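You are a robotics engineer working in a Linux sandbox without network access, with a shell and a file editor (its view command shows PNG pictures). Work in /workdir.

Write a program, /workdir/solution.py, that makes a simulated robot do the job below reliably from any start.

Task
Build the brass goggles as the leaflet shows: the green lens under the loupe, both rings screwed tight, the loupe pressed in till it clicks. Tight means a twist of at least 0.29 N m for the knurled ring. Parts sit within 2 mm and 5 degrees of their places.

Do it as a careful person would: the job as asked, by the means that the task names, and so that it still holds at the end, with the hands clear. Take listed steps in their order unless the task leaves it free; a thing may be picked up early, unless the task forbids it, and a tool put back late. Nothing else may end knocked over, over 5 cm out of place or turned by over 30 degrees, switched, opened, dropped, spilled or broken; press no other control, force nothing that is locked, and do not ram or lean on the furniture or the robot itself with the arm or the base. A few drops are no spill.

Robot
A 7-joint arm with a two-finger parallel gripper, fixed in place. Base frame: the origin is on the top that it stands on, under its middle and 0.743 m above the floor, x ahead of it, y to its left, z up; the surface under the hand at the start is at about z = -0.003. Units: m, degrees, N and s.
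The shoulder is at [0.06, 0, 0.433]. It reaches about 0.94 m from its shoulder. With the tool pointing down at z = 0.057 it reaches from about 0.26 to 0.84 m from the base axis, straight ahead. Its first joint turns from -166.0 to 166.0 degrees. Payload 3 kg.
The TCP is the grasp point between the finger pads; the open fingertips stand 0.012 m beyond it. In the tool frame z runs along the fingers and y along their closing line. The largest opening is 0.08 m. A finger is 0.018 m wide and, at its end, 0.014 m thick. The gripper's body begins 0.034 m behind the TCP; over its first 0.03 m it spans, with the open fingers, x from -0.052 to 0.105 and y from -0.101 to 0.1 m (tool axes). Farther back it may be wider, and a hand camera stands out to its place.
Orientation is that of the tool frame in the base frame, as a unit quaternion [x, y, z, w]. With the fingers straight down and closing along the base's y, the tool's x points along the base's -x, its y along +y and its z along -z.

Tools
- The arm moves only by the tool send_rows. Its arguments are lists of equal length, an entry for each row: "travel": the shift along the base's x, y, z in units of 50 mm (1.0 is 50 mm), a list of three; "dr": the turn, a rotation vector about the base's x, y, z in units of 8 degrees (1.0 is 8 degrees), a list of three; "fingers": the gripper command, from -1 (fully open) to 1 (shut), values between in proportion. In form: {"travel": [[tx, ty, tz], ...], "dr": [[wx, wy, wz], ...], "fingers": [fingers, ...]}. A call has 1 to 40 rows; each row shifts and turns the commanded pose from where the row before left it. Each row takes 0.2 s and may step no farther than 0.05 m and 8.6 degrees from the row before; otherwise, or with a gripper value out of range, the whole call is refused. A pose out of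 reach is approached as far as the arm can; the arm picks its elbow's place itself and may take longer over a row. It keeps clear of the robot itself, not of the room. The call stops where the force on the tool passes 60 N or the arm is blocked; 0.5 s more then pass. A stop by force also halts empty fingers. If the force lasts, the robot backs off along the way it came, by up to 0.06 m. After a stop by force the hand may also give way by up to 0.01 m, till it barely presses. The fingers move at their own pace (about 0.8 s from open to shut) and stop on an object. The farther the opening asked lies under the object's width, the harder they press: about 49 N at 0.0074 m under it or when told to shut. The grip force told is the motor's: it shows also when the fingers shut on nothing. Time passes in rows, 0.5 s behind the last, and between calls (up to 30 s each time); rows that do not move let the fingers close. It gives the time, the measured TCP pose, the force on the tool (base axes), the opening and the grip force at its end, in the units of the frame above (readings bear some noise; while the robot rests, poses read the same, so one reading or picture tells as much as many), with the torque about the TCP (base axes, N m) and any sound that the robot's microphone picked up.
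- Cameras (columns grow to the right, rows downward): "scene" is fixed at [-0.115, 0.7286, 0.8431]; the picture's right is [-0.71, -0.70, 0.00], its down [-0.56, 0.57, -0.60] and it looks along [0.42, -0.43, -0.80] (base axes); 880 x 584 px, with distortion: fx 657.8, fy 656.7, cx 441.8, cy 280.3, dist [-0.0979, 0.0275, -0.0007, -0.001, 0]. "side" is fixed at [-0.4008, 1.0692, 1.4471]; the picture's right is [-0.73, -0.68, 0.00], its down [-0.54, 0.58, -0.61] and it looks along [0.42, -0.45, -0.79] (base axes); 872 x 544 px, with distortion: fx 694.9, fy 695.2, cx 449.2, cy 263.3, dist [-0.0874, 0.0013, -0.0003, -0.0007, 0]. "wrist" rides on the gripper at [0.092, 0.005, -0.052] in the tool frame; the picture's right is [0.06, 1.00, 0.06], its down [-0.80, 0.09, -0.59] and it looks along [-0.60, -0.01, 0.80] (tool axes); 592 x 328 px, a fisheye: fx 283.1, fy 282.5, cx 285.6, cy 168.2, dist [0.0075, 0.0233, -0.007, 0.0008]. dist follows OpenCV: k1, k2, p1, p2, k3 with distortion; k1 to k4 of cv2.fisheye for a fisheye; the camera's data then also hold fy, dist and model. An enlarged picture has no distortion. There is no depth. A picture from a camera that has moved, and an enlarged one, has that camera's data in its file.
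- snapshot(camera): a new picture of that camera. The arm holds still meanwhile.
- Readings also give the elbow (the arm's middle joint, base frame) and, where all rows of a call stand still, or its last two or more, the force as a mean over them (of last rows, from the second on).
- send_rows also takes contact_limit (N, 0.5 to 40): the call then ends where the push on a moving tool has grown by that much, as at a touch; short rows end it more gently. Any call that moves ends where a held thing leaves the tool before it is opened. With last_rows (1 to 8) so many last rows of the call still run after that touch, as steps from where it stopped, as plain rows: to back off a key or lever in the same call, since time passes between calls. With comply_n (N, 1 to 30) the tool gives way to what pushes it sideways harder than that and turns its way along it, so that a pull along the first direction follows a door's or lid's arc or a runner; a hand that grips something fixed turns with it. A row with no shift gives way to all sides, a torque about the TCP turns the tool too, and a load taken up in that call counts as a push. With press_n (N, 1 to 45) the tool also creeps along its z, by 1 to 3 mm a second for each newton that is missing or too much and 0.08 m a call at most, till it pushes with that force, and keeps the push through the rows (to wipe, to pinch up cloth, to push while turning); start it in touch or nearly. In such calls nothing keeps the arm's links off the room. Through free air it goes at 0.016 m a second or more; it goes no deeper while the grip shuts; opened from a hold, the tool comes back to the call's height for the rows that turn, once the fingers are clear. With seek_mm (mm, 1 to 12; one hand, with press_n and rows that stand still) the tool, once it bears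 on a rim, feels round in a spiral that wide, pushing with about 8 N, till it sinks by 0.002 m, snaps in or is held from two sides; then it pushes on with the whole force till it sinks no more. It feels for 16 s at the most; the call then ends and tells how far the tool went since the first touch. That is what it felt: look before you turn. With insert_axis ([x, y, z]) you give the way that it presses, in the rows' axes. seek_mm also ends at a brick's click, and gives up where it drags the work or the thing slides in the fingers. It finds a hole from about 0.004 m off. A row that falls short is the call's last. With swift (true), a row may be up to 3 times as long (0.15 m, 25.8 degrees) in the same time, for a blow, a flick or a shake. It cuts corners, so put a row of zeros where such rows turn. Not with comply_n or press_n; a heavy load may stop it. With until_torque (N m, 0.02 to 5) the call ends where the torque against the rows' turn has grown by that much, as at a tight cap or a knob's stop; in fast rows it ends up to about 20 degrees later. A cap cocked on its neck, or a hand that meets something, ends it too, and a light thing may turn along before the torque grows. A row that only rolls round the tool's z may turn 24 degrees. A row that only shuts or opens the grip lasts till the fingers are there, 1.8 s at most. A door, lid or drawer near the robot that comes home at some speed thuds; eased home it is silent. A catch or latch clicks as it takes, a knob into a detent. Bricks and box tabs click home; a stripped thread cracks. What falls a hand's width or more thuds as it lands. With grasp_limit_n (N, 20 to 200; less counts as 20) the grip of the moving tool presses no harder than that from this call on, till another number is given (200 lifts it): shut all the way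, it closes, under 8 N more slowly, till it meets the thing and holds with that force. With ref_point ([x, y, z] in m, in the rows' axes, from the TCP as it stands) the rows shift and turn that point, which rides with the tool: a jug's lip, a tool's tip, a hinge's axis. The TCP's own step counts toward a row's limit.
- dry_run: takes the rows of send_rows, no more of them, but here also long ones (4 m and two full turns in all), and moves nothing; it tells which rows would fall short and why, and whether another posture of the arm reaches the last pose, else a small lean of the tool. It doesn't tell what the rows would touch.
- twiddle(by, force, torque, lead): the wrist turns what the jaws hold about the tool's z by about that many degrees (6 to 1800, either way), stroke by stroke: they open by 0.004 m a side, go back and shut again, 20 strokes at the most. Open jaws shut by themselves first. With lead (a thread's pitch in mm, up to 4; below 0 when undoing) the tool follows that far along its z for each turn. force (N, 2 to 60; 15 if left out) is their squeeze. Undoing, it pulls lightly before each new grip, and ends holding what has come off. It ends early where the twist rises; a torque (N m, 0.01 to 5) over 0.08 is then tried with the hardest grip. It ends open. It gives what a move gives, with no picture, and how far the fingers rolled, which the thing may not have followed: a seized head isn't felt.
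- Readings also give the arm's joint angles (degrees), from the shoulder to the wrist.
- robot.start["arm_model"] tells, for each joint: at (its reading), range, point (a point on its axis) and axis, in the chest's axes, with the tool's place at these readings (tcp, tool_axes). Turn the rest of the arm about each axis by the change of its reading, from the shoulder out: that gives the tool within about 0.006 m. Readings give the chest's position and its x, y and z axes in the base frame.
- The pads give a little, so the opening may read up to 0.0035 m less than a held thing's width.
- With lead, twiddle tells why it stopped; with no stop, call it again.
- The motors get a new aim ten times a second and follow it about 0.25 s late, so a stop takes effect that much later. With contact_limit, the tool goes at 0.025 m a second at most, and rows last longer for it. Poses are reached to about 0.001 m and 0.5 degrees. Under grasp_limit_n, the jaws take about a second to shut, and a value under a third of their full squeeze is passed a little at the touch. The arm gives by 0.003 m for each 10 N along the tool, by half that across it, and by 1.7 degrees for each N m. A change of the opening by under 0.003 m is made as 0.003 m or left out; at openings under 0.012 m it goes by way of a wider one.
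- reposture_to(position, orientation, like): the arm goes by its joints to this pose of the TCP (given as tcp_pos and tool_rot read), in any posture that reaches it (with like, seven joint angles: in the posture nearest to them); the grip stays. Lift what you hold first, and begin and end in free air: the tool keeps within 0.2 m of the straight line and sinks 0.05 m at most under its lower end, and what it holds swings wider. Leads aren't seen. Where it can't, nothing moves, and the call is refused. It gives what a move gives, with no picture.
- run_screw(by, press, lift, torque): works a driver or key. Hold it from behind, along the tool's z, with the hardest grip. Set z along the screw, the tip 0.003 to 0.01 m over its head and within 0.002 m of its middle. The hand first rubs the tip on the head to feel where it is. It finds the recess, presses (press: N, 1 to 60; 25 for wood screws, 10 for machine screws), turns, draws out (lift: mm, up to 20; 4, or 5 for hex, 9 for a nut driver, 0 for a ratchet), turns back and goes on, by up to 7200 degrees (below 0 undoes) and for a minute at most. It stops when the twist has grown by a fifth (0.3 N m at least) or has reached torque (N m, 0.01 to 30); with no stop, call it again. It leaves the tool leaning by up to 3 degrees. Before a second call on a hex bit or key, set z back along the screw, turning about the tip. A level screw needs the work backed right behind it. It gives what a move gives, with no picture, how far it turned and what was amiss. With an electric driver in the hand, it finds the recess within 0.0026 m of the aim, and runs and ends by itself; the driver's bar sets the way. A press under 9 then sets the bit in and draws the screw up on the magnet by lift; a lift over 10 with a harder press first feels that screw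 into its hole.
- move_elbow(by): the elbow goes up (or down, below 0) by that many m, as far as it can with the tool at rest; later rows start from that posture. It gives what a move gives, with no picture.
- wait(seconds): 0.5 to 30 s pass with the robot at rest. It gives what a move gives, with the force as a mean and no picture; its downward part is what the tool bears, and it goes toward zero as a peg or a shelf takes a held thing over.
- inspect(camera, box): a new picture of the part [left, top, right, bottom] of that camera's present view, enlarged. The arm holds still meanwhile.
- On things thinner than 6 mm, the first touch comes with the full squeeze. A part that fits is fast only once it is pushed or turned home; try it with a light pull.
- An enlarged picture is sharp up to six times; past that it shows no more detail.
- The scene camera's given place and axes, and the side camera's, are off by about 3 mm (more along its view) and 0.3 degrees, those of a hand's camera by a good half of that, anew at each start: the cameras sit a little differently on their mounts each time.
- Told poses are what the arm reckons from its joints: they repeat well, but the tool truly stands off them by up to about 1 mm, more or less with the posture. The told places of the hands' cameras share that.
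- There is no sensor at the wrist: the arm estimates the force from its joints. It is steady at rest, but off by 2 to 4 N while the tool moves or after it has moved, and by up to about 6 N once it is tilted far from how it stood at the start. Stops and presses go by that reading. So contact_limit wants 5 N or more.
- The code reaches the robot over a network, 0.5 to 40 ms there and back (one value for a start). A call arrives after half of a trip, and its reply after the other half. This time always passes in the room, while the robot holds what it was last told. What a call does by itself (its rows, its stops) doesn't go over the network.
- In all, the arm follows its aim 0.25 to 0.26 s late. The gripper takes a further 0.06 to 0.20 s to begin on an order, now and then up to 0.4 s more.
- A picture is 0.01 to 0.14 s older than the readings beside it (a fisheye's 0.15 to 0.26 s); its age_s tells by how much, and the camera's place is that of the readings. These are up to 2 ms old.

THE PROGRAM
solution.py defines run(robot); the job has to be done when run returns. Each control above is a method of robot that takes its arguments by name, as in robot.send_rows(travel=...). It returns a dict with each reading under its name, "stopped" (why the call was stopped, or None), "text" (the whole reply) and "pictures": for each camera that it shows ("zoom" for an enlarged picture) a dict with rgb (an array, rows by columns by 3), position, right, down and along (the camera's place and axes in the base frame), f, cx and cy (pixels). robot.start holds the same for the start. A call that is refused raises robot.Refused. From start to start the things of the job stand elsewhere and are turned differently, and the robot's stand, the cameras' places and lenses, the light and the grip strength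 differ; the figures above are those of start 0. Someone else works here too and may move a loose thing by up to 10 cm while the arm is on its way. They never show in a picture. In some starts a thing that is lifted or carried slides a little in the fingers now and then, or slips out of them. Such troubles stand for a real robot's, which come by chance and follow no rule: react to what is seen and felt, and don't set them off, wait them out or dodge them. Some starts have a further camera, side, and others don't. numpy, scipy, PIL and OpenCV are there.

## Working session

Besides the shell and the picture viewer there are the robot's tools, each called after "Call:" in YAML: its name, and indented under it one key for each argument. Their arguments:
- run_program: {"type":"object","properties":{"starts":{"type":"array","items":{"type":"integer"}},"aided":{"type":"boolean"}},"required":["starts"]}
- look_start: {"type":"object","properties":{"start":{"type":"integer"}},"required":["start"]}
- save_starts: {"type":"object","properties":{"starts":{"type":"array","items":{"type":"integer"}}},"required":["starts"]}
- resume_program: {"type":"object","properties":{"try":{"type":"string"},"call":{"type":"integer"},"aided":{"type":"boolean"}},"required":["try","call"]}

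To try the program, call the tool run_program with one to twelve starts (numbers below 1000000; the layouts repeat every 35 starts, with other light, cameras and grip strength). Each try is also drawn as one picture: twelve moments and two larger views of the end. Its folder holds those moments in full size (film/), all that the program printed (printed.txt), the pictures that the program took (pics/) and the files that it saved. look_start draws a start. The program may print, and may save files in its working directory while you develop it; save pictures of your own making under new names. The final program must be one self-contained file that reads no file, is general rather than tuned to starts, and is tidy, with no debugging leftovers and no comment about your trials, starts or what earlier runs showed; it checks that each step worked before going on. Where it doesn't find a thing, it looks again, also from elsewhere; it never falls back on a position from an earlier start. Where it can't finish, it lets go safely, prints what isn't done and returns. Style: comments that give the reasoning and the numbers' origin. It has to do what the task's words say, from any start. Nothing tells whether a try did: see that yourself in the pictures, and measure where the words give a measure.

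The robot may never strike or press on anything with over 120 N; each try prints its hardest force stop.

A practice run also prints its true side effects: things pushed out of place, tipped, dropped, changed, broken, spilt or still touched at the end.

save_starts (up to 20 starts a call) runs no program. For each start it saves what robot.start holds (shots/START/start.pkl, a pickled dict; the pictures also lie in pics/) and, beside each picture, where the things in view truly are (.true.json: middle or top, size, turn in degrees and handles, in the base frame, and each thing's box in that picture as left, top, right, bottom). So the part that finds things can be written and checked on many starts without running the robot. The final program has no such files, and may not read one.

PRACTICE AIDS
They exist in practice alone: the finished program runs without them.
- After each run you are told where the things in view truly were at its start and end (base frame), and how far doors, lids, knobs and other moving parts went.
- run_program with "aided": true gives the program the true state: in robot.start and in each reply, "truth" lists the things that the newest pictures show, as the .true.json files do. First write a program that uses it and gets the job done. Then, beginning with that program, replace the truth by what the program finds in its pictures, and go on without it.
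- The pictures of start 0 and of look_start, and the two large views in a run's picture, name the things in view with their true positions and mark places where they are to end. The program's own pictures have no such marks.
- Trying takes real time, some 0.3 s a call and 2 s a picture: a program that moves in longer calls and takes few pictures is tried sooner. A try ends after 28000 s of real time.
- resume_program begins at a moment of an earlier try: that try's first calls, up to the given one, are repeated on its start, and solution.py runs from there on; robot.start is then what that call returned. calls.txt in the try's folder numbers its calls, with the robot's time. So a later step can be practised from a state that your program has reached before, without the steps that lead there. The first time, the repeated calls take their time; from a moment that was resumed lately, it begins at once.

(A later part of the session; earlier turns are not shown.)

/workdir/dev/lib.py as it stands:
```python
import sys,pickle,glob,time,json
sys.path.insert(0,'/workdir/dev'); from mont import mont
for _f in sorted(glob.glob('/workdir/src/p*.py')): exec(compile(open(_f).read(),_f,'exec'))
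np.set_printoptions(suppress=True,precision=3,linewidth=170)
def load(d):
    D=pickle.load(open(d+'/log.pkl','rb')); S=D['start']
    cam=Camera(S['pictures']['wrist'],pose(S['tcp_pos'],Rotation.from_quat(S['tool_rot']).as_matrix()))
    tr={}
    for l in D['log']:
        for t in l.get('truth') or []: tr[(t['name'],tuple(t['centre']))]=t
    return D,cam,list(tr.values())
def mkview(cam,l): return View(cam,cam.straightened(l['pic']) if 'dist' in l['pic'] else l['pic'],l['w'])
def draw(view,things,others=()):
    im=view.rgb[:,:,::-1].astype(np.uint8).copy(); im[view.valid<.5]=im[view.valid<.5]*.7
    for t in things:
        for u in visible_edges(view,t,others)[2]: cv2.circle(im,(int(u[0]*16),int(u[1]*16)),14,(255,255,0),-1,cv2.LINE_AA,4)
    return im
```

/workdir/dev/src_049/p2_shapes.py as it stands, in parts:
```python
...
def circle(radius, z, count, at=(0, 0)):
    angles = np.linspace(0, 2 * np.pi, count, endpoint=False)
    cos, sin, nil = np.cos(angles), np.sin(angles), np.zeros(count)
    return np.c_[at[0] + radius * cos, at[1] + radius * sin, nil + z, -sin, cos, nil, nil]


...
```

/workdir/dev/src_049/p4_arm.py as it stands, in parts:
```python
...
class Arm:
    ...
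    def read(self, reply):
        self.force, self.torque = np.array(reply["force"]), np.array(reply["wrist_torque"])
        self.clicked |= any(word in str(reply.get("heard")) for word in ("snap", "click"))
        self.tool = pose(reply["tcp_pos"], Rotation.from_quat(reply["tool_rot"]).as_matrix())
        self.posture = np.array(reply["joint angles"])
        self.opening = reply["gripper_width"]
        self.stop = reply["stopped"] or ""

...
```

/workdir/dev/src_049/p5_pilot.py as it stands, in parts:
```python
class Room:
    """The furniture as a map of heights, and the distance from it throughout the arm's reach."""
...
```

```bash
cd /workdir; grep -v weigh runs/049_start344/out.txt | cut -c1-170 | head -40; sed -n 1,530p src/p3_vision.py
```

```text
   1   1 ROOM 0
   1   1 STEP survey
   1   2 send t1 [0. 0. 0.] r0  p [ 22.7 395.  336.8] F [0.0, 0.0, 0.0] Tz 0.0 w79.9/0  
   1   3 send t2 [ 0.   0.  33.2] r0  p [ 22.9 394.5 369.5] F [0.1, 1.4, -0.7] Tz -0.19 w79.9/0  
  32  39 SEARCH goggle frame 0.69[354 494  22] 0.67[354 493  24] 0.44[308 466  13] 0.29[592 -26  39]
  40  39 ROOM 18826
  57  41 send t47 [0. 0. 0.] r0  p [480.3  -2.7 449.9] F [-0.2, 2.3, 0.1] Tz 0.12 w79.9/0  
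  57  42 send t48 [0. 0. 0.] r0  p [480.3  -2.7 449.8] F [-0.2, 2.3, 0.0] Tz 0.12 w79.9/0  
  57  42 STEP survey
  57  43 send t49 [0. 0. 0.] r0  p [480.3  -2.7 449.9] F [-0.3, 2.3, 0.0] Tz 0.12 w79.9/0  
  57  44 send t50 [0. 0. 0.] r0  p [480.3  -2.7 449.9] F [-0.2, 2.4, 0.2] Tz 0.11 w79.9/0  
  78  44 BUG Traceback (most recent call last):
  File "solution.py", line 1965, in build
    step(*arguments)
    ~~~~^^^^^^^^^^^^
  File "solution.py", line 2038, in f
    DBG.cam=self.scout.camera; DBG.scout=self.scout; DBG.pilot=self.pilot; log('STEP',n,*a); pickle.dump(_state(),open('st%d.pkl'%DBG.calls,'wb')); return g(self,*a)
                                                                                                                                                           ~^^^^^^^^^
  File "solution.py", line 1738, in survey
    self.scout.take_stock()
    ~~~~~~~~~~~~~~~~~~~~~^^
  File "solution.py", line 1380, in take_stock
    plan = ColourPlan(self.pilot.hub - 3 * MM * Z, REACH, views)
  File "solution.py", line 741, in __init__
    strips = [self.merged(views, self.points(rows, every, 8 * MM)[:, :, 0])
              ~~~~~~~~~~~^^^^^^^^^^^^^^^^^^^^^^^^^^^^^^^^^^^^^^^^^^^^^^^^^^
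  File "solution.py", line 757, in merged
    count = np.isfinite(layers[..., 0]).sum(0)
                        ~~~~~~^^^^^^^^
IndexError: index 0 is out of bounds for axis 0 with size 0

  80  46 send t57 [0. 0. 0.] r0  p [480.3  -2.7 449.9] F [-0.2, 2.3, 0.1] Tz 0.11 w79.9/0  
  81  47 send t58 [0. 0. 0.] r0  p [480.3  -2.7 449.8] F [-0.3, 2.2, 0.1] Tz 0.12 w79.9/0  
  81  47 STEP survey
  81  48 send t59 [0. 0. 0.] r0  p [480.3  -2.7 449.9] F [-0.2, 2.3, 0.2] Tz 0.13 w79.9/0  
  81  49 send t60 [0. 0. 0.] r0  p [480.3  -2.7 449.9] F [-0.3, 2.2, 0.1] Tz 0.12 w79.9/0  
 102  49 BUG Traceback (most recent call last):
  File "solution.py", line 1965, in build
    step(*arguments)
    ~~~~^^^^^^^^^^^^

# ---------------------------------------------------------------------------------------
# Seeing
# ---------------------------------------------------------------------------------------

RANDOM = np.random.default_rng(0)

# Hue is the bearing of (log R/G, log G/B) taken against the bench: red is near 10, copper 35,
# brass 70 and green 145, and the boards range from pink to olive. The third figure is the
# least length of that vector; the lenses' is near 1, the copper guards' under 0.6.
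COLOURS = {RED_LENS: (-25, 35, 0.62), GREEN_LENS: (115, 175, 0.3), GUARD: (10, 58, 0.12),
           RING: (52, 100, 0.15), LOUPE: (45, 100, 0.12), FRAME: (-10, 105, 0.12),
           STAND: (-10, 105, 0.12)}


def tint_of(rgb):
    return -np.diff(np.log(rgb + np.float32(10)))


def has_colour(tint, shape):
    first_hue, last_hue, strength = COLOURS[shape]
    return (length(tint) > strength) & (bearing(tint) > first_hue) & (bearing(tint) < last_hue)


def camera_pose(picture):
    axes = np.transpose([picture["right"], picture["down"], picture["along"]])
    return pose(picture["position"], Rotation.from_matrix(axes).as_matrix())


def sample(image, pixels, outside=0):
    """The image's values at (column, row) positions."""
    flat = pixels.astype(np.float32).clip(-9, 9999).reshape(-1, 2)
    table = np.pad(flat, ((0, 1024 - len(flat) % 1024), (0, 0))).reshape(-1, 1024, 2)
    values = cv2.remap(image, table, None, cv2.INTER_LINEAR, borderValue=(outside,) * 3)
    values = values.reshape((-1,) + image.shape[2:])[:len(flat)].astype(np.float32)
    return values.reshape(pixels.shape[:-1] + image.shape[2:])


def cells_from(mask):
    """Each cell's distance from the nearest one that is set."""
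    return cv2.distanceTransform((~mask).astype(np.uint8), cv2.DIST_L2, cv2.DIST_MASK_PRECISE)


class Camera:
    """The hand camera: its fisheye lens, its told place on the tool, and that place's error."""

    def __init__(self, picture, tool):
        self.lens = picture
        self.size = np.array(picture["rgb"].shape[1::-1])
        self.mount = inverse(tool) @ camera_pose(picture)
        self.error = pose()
        self.hand = hand_balls(self.mount[:3, 3])

    def pixels(self, rays):
        """Where rays, given in the camera's frame, show in a plain picture."""
        lens = self.lens
        angle = np.arctan2(length(rays[..., :2]), rays[..., 2])
        angle = angle * np.polyval(np.r_[lens["dist"][::-1], 1], angle ** 2)
        return (unit(rays[..., :2]) * angle[..., None] * (lens["f"], lens["fy"])
                + (lens["cx"], lens["cy"]))

    def straightened(self, picture):
        """A plain picture as a pinhole camera would have taken it."""
        half = (self.size * (0.75, 0.8)).astype(int)
        columns, rows = np.meshgrid(np.arange(-half[0], half[0]), np.arange(-half[1], half[1]))
        source = self.pixels(np.dstack([columns, rows, np.full(rows.shape, picture["f"])]))
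        rgb = cv2.remap(picture["rgb"], source.astype(np.float32), None, cv2.INTER_CUBIC,
                        borderMode=cv2.BORDER_REPLICATE)
        covered = ((source > 1) & (source < self.size - 2)).all(-1)
        return dict(picture, rgb=rgb, cx=half[0], cy=half[1], covered=covered)

    def box(self, tool, point, radius):
        """The part of the plain picture that shows a ball."""
        centre = carried(inverse(tool @ self.mount), point)
        around = unit(np.column_stack(grid(*[(-1, 0, 1)] * 3)).astype(float))
        pixels = self.pixels(centre + radius * around)
        low = np.clip(pixels.min(0), 0, self.size - 40)
        return np.r_[low, np.clip(pixels.max(0), low + 40, self.size)].astype(int).tolist()


class View:
    """A pinhole picture of the hand camera, with the hand itself masked out."""
    SMOOTHING = 0.8     # pixels, against the grain

    def __init__(self, camera, picture, opening):
        self.camera, self.told, self.opening = camera, camera_pose(picture), opening
        self.tool = self.told @ inverse(camera.mount)
        self.focal, self.centre = picture["f"], np.array([picture["cx"], picture["cy"]])
        self.rgb = cv2.GaussianBlur(picture["rgb"], (0, 0), self.SMOOTHING)
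        self.valid = picture.get("covered", np.ones(self.rgb.shape[:2])).astype(np.uint8)
        hand = np.vstack([finger_balls(opening), camera.hand[camera.hand[:, 2] > -45 * MM]])
        centres = carried(self.tool, hand[:, :3])
        depths = carried(inverse(self.pose), centres)[:, 2]
        for pixel, radius in zip(self.project(centres), (hand[:, 3] + MM) * self.focal / depths):
            cv2.circle(self.valid, tuple(int(value) for value in pixel), int(radius) + 1, 0, -1)
        self.fields, self.from_known = {}, np.inf

    def without(self, things):
        """A copy in which these things' edges don't count, so that no other can borrow them."""
        view, drawn = copy.copy(self), np.zeros_like(self.valid)
        for thing in things:
            _, _, pixels, normals = visible_edges(self, thing, ())
            along = normals[:, ::-1] * (1, -1) * 2 * MM * self.pixels_per_metre(thing.middle)
            dashes = np.stack([pixels - along, pixels + along], 1).round().astype(np.int32)
            cv2.polylines(drawn, list(dashes), False, 1)
        view.fields, view.from_known = {}, cells_from(drawn > 0).clip(0, 255).astype(np.uint8)
        return view

    def only(self, shape, cast):
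        """A copy in which all that hasn't a shape's colour is blanked out."""
        view, kept = copy.copy(self), has_colour(tint_of(self.rgb) - cast, shape)
        view.fields, view.rgb = {}, self.rgb * cv2.medianBlur(kept.astype(np.uint8), 5)[..., None]
        return view

    @property
    def pose(self):
        return self.told @ self.camera.error

    def project(self, points):
        lens = pose(rotation=np.column_stack([self.focal * X, self.focal * Y, (*self.centre, 1)]))
        local = carried(lens @ inverse(self.pose), points)
        depth = np.maximum(local[..., 2], MM)
        return np.stack([local[..., 0] / depth, local[..., 1] / depth], -1)

    def rays(self, pixels):
        flat = (pixels - self.centre) / self.focal
        return unit(np.c_[flat, np.ones(len(flat))]) @ self.pose[:3, :3].T

    def pixels_per_metre(self, point):
        return self.focal / max(carried(inverse(self.pose), point)[2], 0.03)

    def sees(self, points):
        return sample(self.valid, self.project(points)) > 0.99

    def on_surface(self, points, directions, radii):
        """Edge samples with the rods' flanks moved to where this view has them."""
        sideways = unit(np.cross(directions, points - self.pose[:3, 3]))
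        return points + radii[..., None] * sideways

    def edges_at(self, pixels, blur):
        """Each pixel's edge as a vector at twice the edge's angle, so that light-to-dark and
        dark-to-light agree. Its length nears 1 for any clear edge, however strong."""
        blur = max(round(blur), self.SMOOTHING + 0.01)
        if blur not in self.fields:
            image = cv2.GaussianBlur(np.sqrt(self.rgb, dtype=np.float32), (0, 0),
                                     np.sqrt(blur ** 2 - self.SMOOTHING ** 2))
            down, right = np.gradient(np.moveaxis(image, -1, 0).copy(), axis=(1, 2))
            field = np.dstack([(down ** 2 - right ** 2).sum(0), -2 * (down * right).sum(0)])
            faint = (0.35 / (blur + 0.7)) ** 2           # a step of about 10 grey levels
            counted = self.valid * (self.from_known > 1.5 * blur + 1)
            field *= (counted / (length(field) + faint))[..., None]
            self.fields[blur] = (128.5 + 127 * field).astype(np.uint8)      # bytes save memory
        return (sample(self.fields[blur], pixels, outside=128) - 128) / 127


def outline_scores(views, outline, places, size, slack):
    """How well an outline lies on edges of the views at each pose: 1 at best, about 0 by
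    chance. An edge within `slack` of the outline still counts."""
    scores, batches = [], len(places) * len(outline) // 20000 + 1
    scales = np.broadcast_to(size * MM, len(places))[:, None]
    for batch, scale in zip(np.array_split(places, batches), np.array_split(scales, batches)):
        points = carried(batch, outline[:, :3] * scale[..., None])
        directions = carried(pose(rotation=batch[:, :3, :3]), outline[:, 3:6])
        middles = points.mean(1)
        total, seen = np.zeros((2, len(batch)))
        for view in views:
            shown = view.sees(middles)
            if not shown.any():
                continue
            along = directions[shown]
            surface = view.on_surface(points[shown], along, outline[:, 6] * scale[shown])
            pixels = view.project(surface)
            x, y = np.moveaxis(unit(view.project(surface + MM * along) - pixels), -1, 0)
            blur = 0.6 * slack * view.pixels_per_metre(middles[shown].mean(0))
            field = view.edges_at(pixels, blur)
            total[shown] += (field[..., 0] * (x * x - y * y) + field[..., 1] * 2 * x * y).mean(1)
            seen[shown] += sample(view.valid, pixels).mean(1)
        scores.append(total / np.maximum(seen, min(len(views), 3) * 0.8))
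    return np.concatenate(scores)


def nudged(thing, changes):
    """The thing's pose shifted along, and turned about, base axes through its middle."""
    middle = thing.middle
    return pose(middle + changes[..., :3]) @ turn(changes[..., 3:6]) @ pose(-middle) @ thing.pose


def freedom(across=0.0, up=0.0, tilt=0.0, spin=0.0, size=0.0):
    """How far a guess may be off: mm across and up, degrees of tilt and spin, share of size."""
    return np.array([across * MM, across * MM, up * MM, tilt, tilt, spin, size])


def polish(views, thing, outline, spread, slack):
    """Improves a rough guess by random trials that narrow down; gives (score, thing)."""
    for narrowing in 0.65 ** np.arange(6):
        changes = RANDOM.normal(size=(300, 7)) * spread * narrowing
        changes[0] = 0
        places, sizes = nudged(thing, changes), thing.size * (1 + changes[:, 6])
        scores = outline_scores(views, outline, places, sizes, slack * max(narrowing, 0.3))
        thing = Thing(thing.shape, places[scores.argmax()], sizes[scores.argmax()])
    return scores.max(), thing


def visible_edges(view, thing, others):
    """Which of a thing's edge samples this view shows; their points, pixels and normals."""
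    edges = thing.shape.edges
    directions = edges[:, 3:6] @ thing.pose[:3, :3].T
    points = view.on_surface(carried(thing.pose, edges[:, :3] * thing.scale), directions,
                             edges[:, 6] * thing.scale)
    steps = np.r_[0, 0.3, 0.6, 1:12, 12:70:2] * MM
    paths = points[:, None] + steps[:, None] * unit(view.pose[:3, 3] - points)[:, None]
    shown = np.ones(len(points), bool) if thing.shape is PAD else view.sees(points)
    for blocker in (thing, *others):
        shown[shown] = blocker.distance(paths[shown]).min(1) > -0.08 * MM
    points, pixels = points[shown], view.project(points[shown])
    along = unit(view.project(points + MM * directions[shown]) - pixels)
    return shown, points, pixels, along[:, ::-1] * (1, -1)


class Match:
    """For each visible edge point of a thing, the nearest clear edge in a view."""

    def __init__(self, view, thing, others, slack):
        _, points, pixels, self.normals = visible_edges(view, thing, others)
        self.view, self.local = view, thing.local(points)
        self.zoom = view.pixels_per_metre(thing.middle)
        window = max(slack * self.zoom, 2.5)
        offsets = np.arange(-window - 1.5, window + 1.6, 0.5)
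        across = pixels[:, None] + offsets[:, None] * self.normals[:, None]
        along = (self.normals[:, ::-1] * (1, -1))[:, None]
        profile = np.mean([sample(view.rgb, across + k * along) for k in (-1.5, 0, 1.5)], 0)
        step = length(profile[:, 4:] - profile[:, :-4])
        peak = (step[:, 1:-1] >= step[:, 2:]) & (step[:, 1:-1] >= step[:, :-2])
        contrast = step[:, 1:-1] / (profile[:, 3:-3].mean(-1) + 20)
        clear = peak * contrast ** 2 / (contrast ** 2 + 0.06 ** 2)
        best = (clear * np.exp(-(offsets[3:-3] / window) ** 2)).argmax(1)
        self.targets = pixels + offsets[3:-3][best, None] * self.normals
        self.weights = clear[np.arange(len(best)), best]

    def misses(self, thing):
        """How far off its matched edge each point of the thing lies."""
        pixels = self.view.project(carried(thing.pose, self.local * thing.scale))
        return ((pixels - self.targets) * self.normals).sum(1) / self.zoom


def settle(pairs_for, spread, slack, others=(), given=None):
    """Finds the changes at which the (view, thing) pairs of pairs_for(changes) lie on their
< truncated 67 characters >ck` to a third of a mm.
    Edges are matched anew in each round, unless matches are `given`. Gives the changes and
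    the share of edge points that found an edge."""
    free = np.diag(spread)[spread > 0]
    amounts = np.zeros(len(free))
    for window in np.r_[np.geomspace(slack, 0.35 * MM, 7), 0.35 * MM]:
        matches = given or [Match(*pair, others, window) for pair in pairs_for(amounts @ free)]
        clear = np.concatenate([match.weights for match in matches])

        def misses(trial):
            pairs = zip(matches, pairs_for(trial @ free))
            return np.concatenate([match.misses(thing) for match, (_, thing) in pairs])

        noise = max(window / 4, 0.1 * MM)
        now = misses(amounts)
        slopes = np.array([misses(amounts + step) - now for step in np.eye(len(free)) / 100]) * 100
        change = np.zeros(len(free))
        for _ in range(4):
            # Neighbouring points err alike, so that about ten of them count as one.
            weights = clear / (noise ** 2 + (now + change @ slopes) ** 2) / 10
            change = -np.linalg.solve(slopes * weights @ slopes.T + np.eye(len(free)),
                                      slopes * weights @ now + amounts)
        amounts = amounts + change
    found = (clear > 0.4) & (np.abs(misses(amounts)) < 0.25 * MM)
    return amounts @ free, found.sum() / max(len(found), 40)


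def changed(thing, changes):
    return Thing(thing.shape, nudged(thing, changes), thing.size * (1 + changes[6]))


def with_strays(spread, views):
    """The arm's told poses stray by up to 1 mm with its posture, so that each of several views
    gets a shift of its own, behind the thing's seven changes."""
    return np.r_[spread, np.full(3 * len(views), 0.5 * MM * (len(views) > 1))]


def as_seen(views, thing, changes):
    thing = changed(thing, changes)
    return [(view, thing.at(pose(stray) @ thing.pose))
            for view, stray in zip(views, changes[7:].reshape(-1, 3))]


def fit(views, guess, spread, others=(), tries=12):
    """Lays a thing exactly on its edges; gives (share of edges found, thing). Edges that lie
    close together trap the fit, so it begins afresh until most of them are found."""
    others = [other for other in others if other.distance(guess.middle) < 0.07]
    shown = np.any([visible_edges(view, guess, others)[0] for view in views], 0)
    if shown.sum() < 20:
        return 0, guess
    outline = guess.shape.edges[shown][::shown.sum() // 120 + 1]
    best_share, best, start = 0, guess, guess
    for attempt in range(tries):
        changes, share = settle(lambda trial: as_seen(views, start, trial),
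                                with_strays(spread, views), 1.2 * MM, others)
        if share > best_share:
            best_share, best = share, changed(start, changes)
        if best_share > 0.9 - 0.02 * attempt:
            break
        if attempt % 2:
            start = changed(best, RANDOM.normal(size=7) * np.minimum(spread, freedom(1, 1, 2, 2)))
        else:
            start = polish(views, guess, outline, spread, np.clip(spread[0], MM, 3 * MM))[1]
    return best_share, best


def plausible(views, thing, others):
    """Edges alone can deceive: a fit may lie on or in another thing, or on the wrong lens."""
    core = carried(thing.pose, thing.shape.core * thing.scale)
    for other in others:
        same = other.shape is thing.shape and length(other.middle - thing.middle) < 8 * MM
        if same or (other.distance(core) < 0).mean() > 1 / 3:
            return False
    # The red lens shows some three times as much red as green, the green one half as much.
    red, green, _ = np.mean([sample(view.rgb, view.project(core)) for view in views], (0, 1))
    return thing.shape is not (GREEN_LENS if red > 1.4 * green else RED_LENS)


def calibrate(camera, pad_views, frame_views, frame):
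    """Finds the camera's error on its bracket together with the frame's pose and size. The
    pads, whose place on the tool is known, fix its shift; the frame's views fix its turn."""
    pads = [(view, Thing(PAD, view.tool @ pose(side * (view.opening / 2 + PAD_HALF * MM) * Y), 1))
            for view, side in zip(pad_views, (-1, 1))]
    # Each view is fitted by itself first, which tells surely which edge is which.
    frames = [(view, fit([view], frame, freedom(1.5, 1.5, 0.2, 0.3))[1]) for view in frame_views]
    matches = [Match(*pair, (), 0.35 * MM) for pair in pads + frames] if frames else None

    def pairs_for(trial):
        camera.error = pose(trial[-6:-3]) @ turn(trial[-3:])
        return pads + as_seen(frame_views, frame, trial)

    # The stated error is a good half of 3 mm (more along the view) and of 0.3 degrees.
    spread = np.r_[with_strays(freedom(3, 3, 0, 2, 0.03), frame_views),
                   1.7 * MM, 1.7 * MM, 3 * MM, 0.17, 0.17, 0.17]
    changes, share = settle(pairs_for, spread, 5 * MM, given=matches)
    pairs_for(changes)
    return share, changed(frame, changes)


def ranged_edges(view, neighbours, pixels):
    """Points in space for a view's edge pixels: each is tried, with the colours to both its
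    sides, at every distance along its ray against the neighbouring views."""
    angle = np.radians(bearing(view.edges_at(pixels, 1))) / 2
    trio = [pixels + k * np.c_[-np.sin(angle), np.cos(angle)] for k in (-2, 0, 2)]
    rays = np.stack([view.rays(each) for each in trio], 1)
    own = np.log(np.stack([sample(view.rgb, each) for each in trio], 1)[:, None] + 20)
    own -= own.mean((2, 3), keepdims=True)
    eye = view.pose[:3, 3]
    farthest = np.minimum((eye[2] + 0.04) / -rays[:, 1, 2], 1.2)
    ranges = 1 / np.linspace(1 / 0.2, 1 / farthest, 150).T
    points = eye + ranges[..., None, None] * rays[:, None]
    tolerance = 0.3 * np.abs(own[:, :, 0] - own[:, :, 2]).mean(-1) + 0.01
    votes = np.zeros(ranges.shape)
    for other in neighbours:
        there = other.project(points)
        seen = np.log(sample(other.rgb, there) + 20)
        unlike = np.abs(seen - seen.mean((2, 3), keepdims=True) - own).mean((2, 3))
        votes += (1 - unlike / tolerance).clip(0) * sample(other.valid, there[:, :, 1])
    return points[np.arange(len(points)), votes.argmax(1), 1][votes.max(1) > 0.9]


def edge_cloud(views):
    """Points on the edges of whatever stands on the bench; a point is kept if three views
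    come to it, each by itself."""
    eyes, clouds = np.array([view.pose[:3, 3] for view in views]), []
    for view, eye in zip(views, eyes):
        rows, columns = np.nonzero(cv2.Canny(view.rgb, 25, 50)
                                   * cv2.erode(view.valid, np.ones((9, 9))))
        pixels = np.c_[columns, rows][::len(rows) // 3000 + 1].astype(float)
        pixels = pixels[view.rays(pixels)[:, 2] < -0.25]
        neighbours = [views[index] for index in length(eyes - eye).argsort()[1:6]]
        clouds.append(np.vstack([np.zeros((0, 3))]
                                + [ranged_edges(view, neighbours, pixels[first:first + 100])
                                   for first in range(0, len(pixels), 100)]))
    points = np.vstack(clouds)
    near = 0.012 * cKDTree(eyes).query(points)[0]
    return points[sum(cKDTree(cloud).query(points, distance_upper_bound=near.max())[0] < near
                      for cloud in clouds) >= 3]


class Plan:
    """A square of the bench, divided into cells, in which to search."""
    CELL = 2 * MM

    def __init__(self, centre, radius):
        self.steps = np.arange(0, 2 * radius, self.CELL)
        self.corner = centre - (radius, radius, 0)

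    def points(self, rows, columns, heights=0):
        return self.corner + np.stack(np.meshgrid(self.steps[rows], self.steps[columns], heights,
                                                  indexing="ij"), -1)

    def lookup(self, cells, points):
        return sample(cells, (points - self.corner)[..., 1::-1] / self.CELL)

    def relief(self, things):
        """How high the things stand over each cell."""
        heights = np.zeros((len(self.steps),) * 2, np.float32)
        layers = np.arange(1, 60, 2) * MM
        for thing in things:
            rows, columns = (np.flatnonzero(np.abs(self.steps - at) < thing.extent)
                             for at in (thing.middle - self.corner)[:2])
            tops = ((thing.distance(self.points(rows, columns, layers)) < 0) * layers).max(-1)
            heights[np.ix_(rows, columns)] = np.maximum(heights[np.ix_(rows, columns)], tops)
        return heights

    def patches(self, shape, known):
        """The cells that a shape may cover."""
        return np.ones((len(self.steps),) * 2, bool)


class ColourPlan(Plan):
    """A plan with the bench's colours as from straight above, merged from several views."""

    def __init__(self, centre, radius, views):
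        super().__init__(centre, radius)
        every = np.arange(len(self.steps))
        strips = [self.merged(views, self.points(rows, every, 8 * MM)[:, :, 0])
                  for rows in np.array_split(every, 30)]
        tint, count = (np.concatenate(each) for each in zip(*strips))
        # What most views show is mostly grey bench, which gives the light's and the camera's cast.
        self.cast = np.median(tint[count > 0.7 * count.max()], 0)
        self.tint = np.where(count[..., None] > 0, tint - self.cast, 0)

    @staticmethod
    def merged(views, points):
        """The median tint at each point, and how many views look down on it."""
        layers = []
        for view in views:
            tint = tint_of(sample(view.rgb, view.project(points)))
            shown = view.sees(points) & (unit(points - view.pose[:3, 3])[..., 2] < -0.55)
            layers.append(np.where(shown[..., None], tint, np.inf))
        layers = np.sort(layers, 0)
        count = np.isfinite(layers[..., 0]).sum(0)
        middles = np.stack([(count - 1).clip(0) // 2, count // 2])[..., None]
        return np.take_along_axis(layers, middles, 0).mean(0), count

    def patches(self, shape, known):
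        """The cells in or beside patches of the shape's colour that no known thing accounts
        for; only the long loupe comes to lie across low things."""
        mask = has_colour(self.tint, shape)
        taken = self.relief([each for each in known if shape is not LOUPE or each.shape is JIG])
        # Patches over 13 cm across are boxes or floor; the widest thing sought measures 9 cm.
        core = cells_from(~mask) * self.CELL > 0.065
        mask &= (cells_from(core) * self.CELL > 0.065) & (cells_from(taken > 0) > 4)
        return cells_from(mask) <= 2


def resting_turns(shape, thorough):
    """The orientations in which a shape may lie, and which of them need a prop."""
    if shape is LOUPE:
        tilts = (0, 60, 75, 90, 103, 120) if thorough else (75, 90, 103)
        spins = np.outer((-1, 1), (52, LOUPE_ROLL, 100, 125) if thorough else LOUPE_ROLL)
        heading, tilt, spin = np.hstack([grid(np.arange(0, 360, 12), *each)
                                         for each in ((tilts, spins), (HEADSTAND_TILT, 180))])
        propped = (tilt != HEADSTAND_TILT) & ((tilt != 90) | (np.abs(spin) != LOUPE_ROLL))
    elif shape in ROUND:
        tilts = (15, 30, 45, 65, 90) if thorough else 90
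        heading, tilt, spin = (np.r_[0, each] for each in grid(np.arange(0, 360, 18), tilts, 0))
        propped = tilt % 90 > 0
    else:
        heading, tilt, spin = grid(np.arange(0, 360, 7.5), 0, 0)
        propped = tilt > 0
    return turn(np.outer(heading, Z)) @ turn(np.outer(tilt, -Y)) @ turn(np.outer(spin, Z)), propped


def resting_poses(plan, shape, size, known, step, thorough):
    """Yields, tile by tile, the poses at which a shape would lie within its patches of the
    plan, on the bench or on the known things."""
    turns, propped = resting_turns(shape, thorough)
    turns = turns @ pose(-shape.middle * size * MM * Z)
    outline = carried(turns, shape.outline[::3, :3] * size * MM)
    body = carried(turns, shape.edges[:, :3] * size * MM)
    bare = -body[..., 2].min(1) if shape is LOUPE or shape in ROUND else -turns[:, 2, 3]
    body = body[:, ::body.shape[1] // 24]
    patches, relief = plan.patches(shape, known), plan.relief(known)
    # Between two steps a thing may just catch on a narrow top, or just miss it.
    bounds = [blur(relief, np.ones((4, 4))) for blur in (cv2.erode, cv2.dilate)]
    cells = np.argwhere(cells_from(patches) <= (12 if shape in ROUND else 2))
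    cells = cells[(cells % round(step / plan.CELL) == 0).all(1)]
    tiles = cells * plan.CELL // min(0.1, step * np.sqrt(10000 / len(turns))) @ (1, 1000)
    for tile in np.unique(tiles):
        spots = plan.corner + cells[tiles == tile] @ (X, Y) * plan.CELL
        inside = plan.lookup(patches.view(np.uint8), spots[:, None, None] + outline).mean(-1)
        spot, way = np.nonzero(inside > 0.7)
        under = [plan.lookup(bound, spots[spot, None] + body[way]) for bound in bounds]
        low, high = (np.maximum((each - body[way, :, 2]).max(1), bare[way]) for each in under)
        heights = low[:, None] + np.arange(0, 0.04, step)
        possible = (under[1].max(1) > 0) | ~propped[way]
        index, layer = np.nonzero(possible[:, None] & (heights < high[:, None] + step / 2))
        if len(index):
            yield pose(spots[spot[index]] + np.outer(heights[index, layer], Z)) @ turns[way[index]]


def nearest_views(views, point):
    around = point + 0.02 * np.array([X, -X, Y, -Y])
    return sorted(views, key=lambda view: length(view.pose[:3, 3] - point)
                  - view.sees(around).mean())[:4]


def search(views, plan, shape, size, spread, known=(), count=4, thorough=False):
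    """Guesses where a shape lies, as (score, thing), the best first."""
    step = (6 if shape in (FRAME, STAND) else 4) * MM
    slack, finds = 0.8 * step, [(np.zeros((0, 4, 4)), [])]
    for places in resting_poses(plan, shape, size, known, step, thorough):
        near = nearest_views(views, places[:, :3, 3].mean(0))
        hasty = outline_scores(near[:2], shape.outline[::2], places, size, slack)
        places = places[hasty.argsort()[-200:]]
        finds.append((places, outline_scores(near, shape.outline, places, size, slack)))
    places, scores = (np.concatenate(each) for each in zip(*finds))
    middles = carried(places, [shape.middle * size * MM * Z])[:, 0]
    guesses = []
    while len(guesses) < count and scores.max(initial=0) > 0.1:
        best = scores.argmax()
        guesses.append(polish(nearest_views(views, middles[best]), Thing(shape, places[best], size),
                              shape.outline, spread, slack))
        alike = np.flatnonzero(length(middles - middles[best]) < (0.008 if thorough else 0.03))
        if shape not in ROUND:
            alike = alike[length(turn_between(places[alike], places[best])) < 60]
        elif thorough:
            alike = alike[angle_between(places[alike, :3, 2], places[best, :3, 2]) < 35]
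        scores[alike] = 0
    return sorted(guesses, key=lambda guess: -guess[0])
```

```bash
cd /workdir && grep weigh runs/049_start344/out.txt | head -5 | cut -c1-120; cat > dev/y6.py <<'E'
exec(open('/workdir/dev/st.py').read())
hub,level,cl=pickle.load(open(sys.argv[1]+'/room.pkl','rb'))
im=cv2.resize(cv2.imread(sys.argv[1]+'/room.png'),None,fx=3,fy=3,interpolation=0)
R=Room(hub,level,cl)
for p,z in zip(((cl-R.corner)/R.CELL)[:,:2]+.5,cl[:,2]):
    if z>level+.022: cv2.circle(im,(int(p[1]*3),int(p[0]*3)),1 if z<.09 else 2,(0,0,0) if z<.09 else (255,255,255),-1)
cv2.imwrite('my/room.png',im[300:,250:]); print(level,len(cl),(cl[:,2]>.09).sum())
E
python dev/y6.py runs/049_start344
```

```text
  41  39 weigh 288 ok 153 best 1.0 tilt 5 q [ 56   4   2 145   0  25   0] 1.3s
-0.0032617422150631064 18826 3199
```

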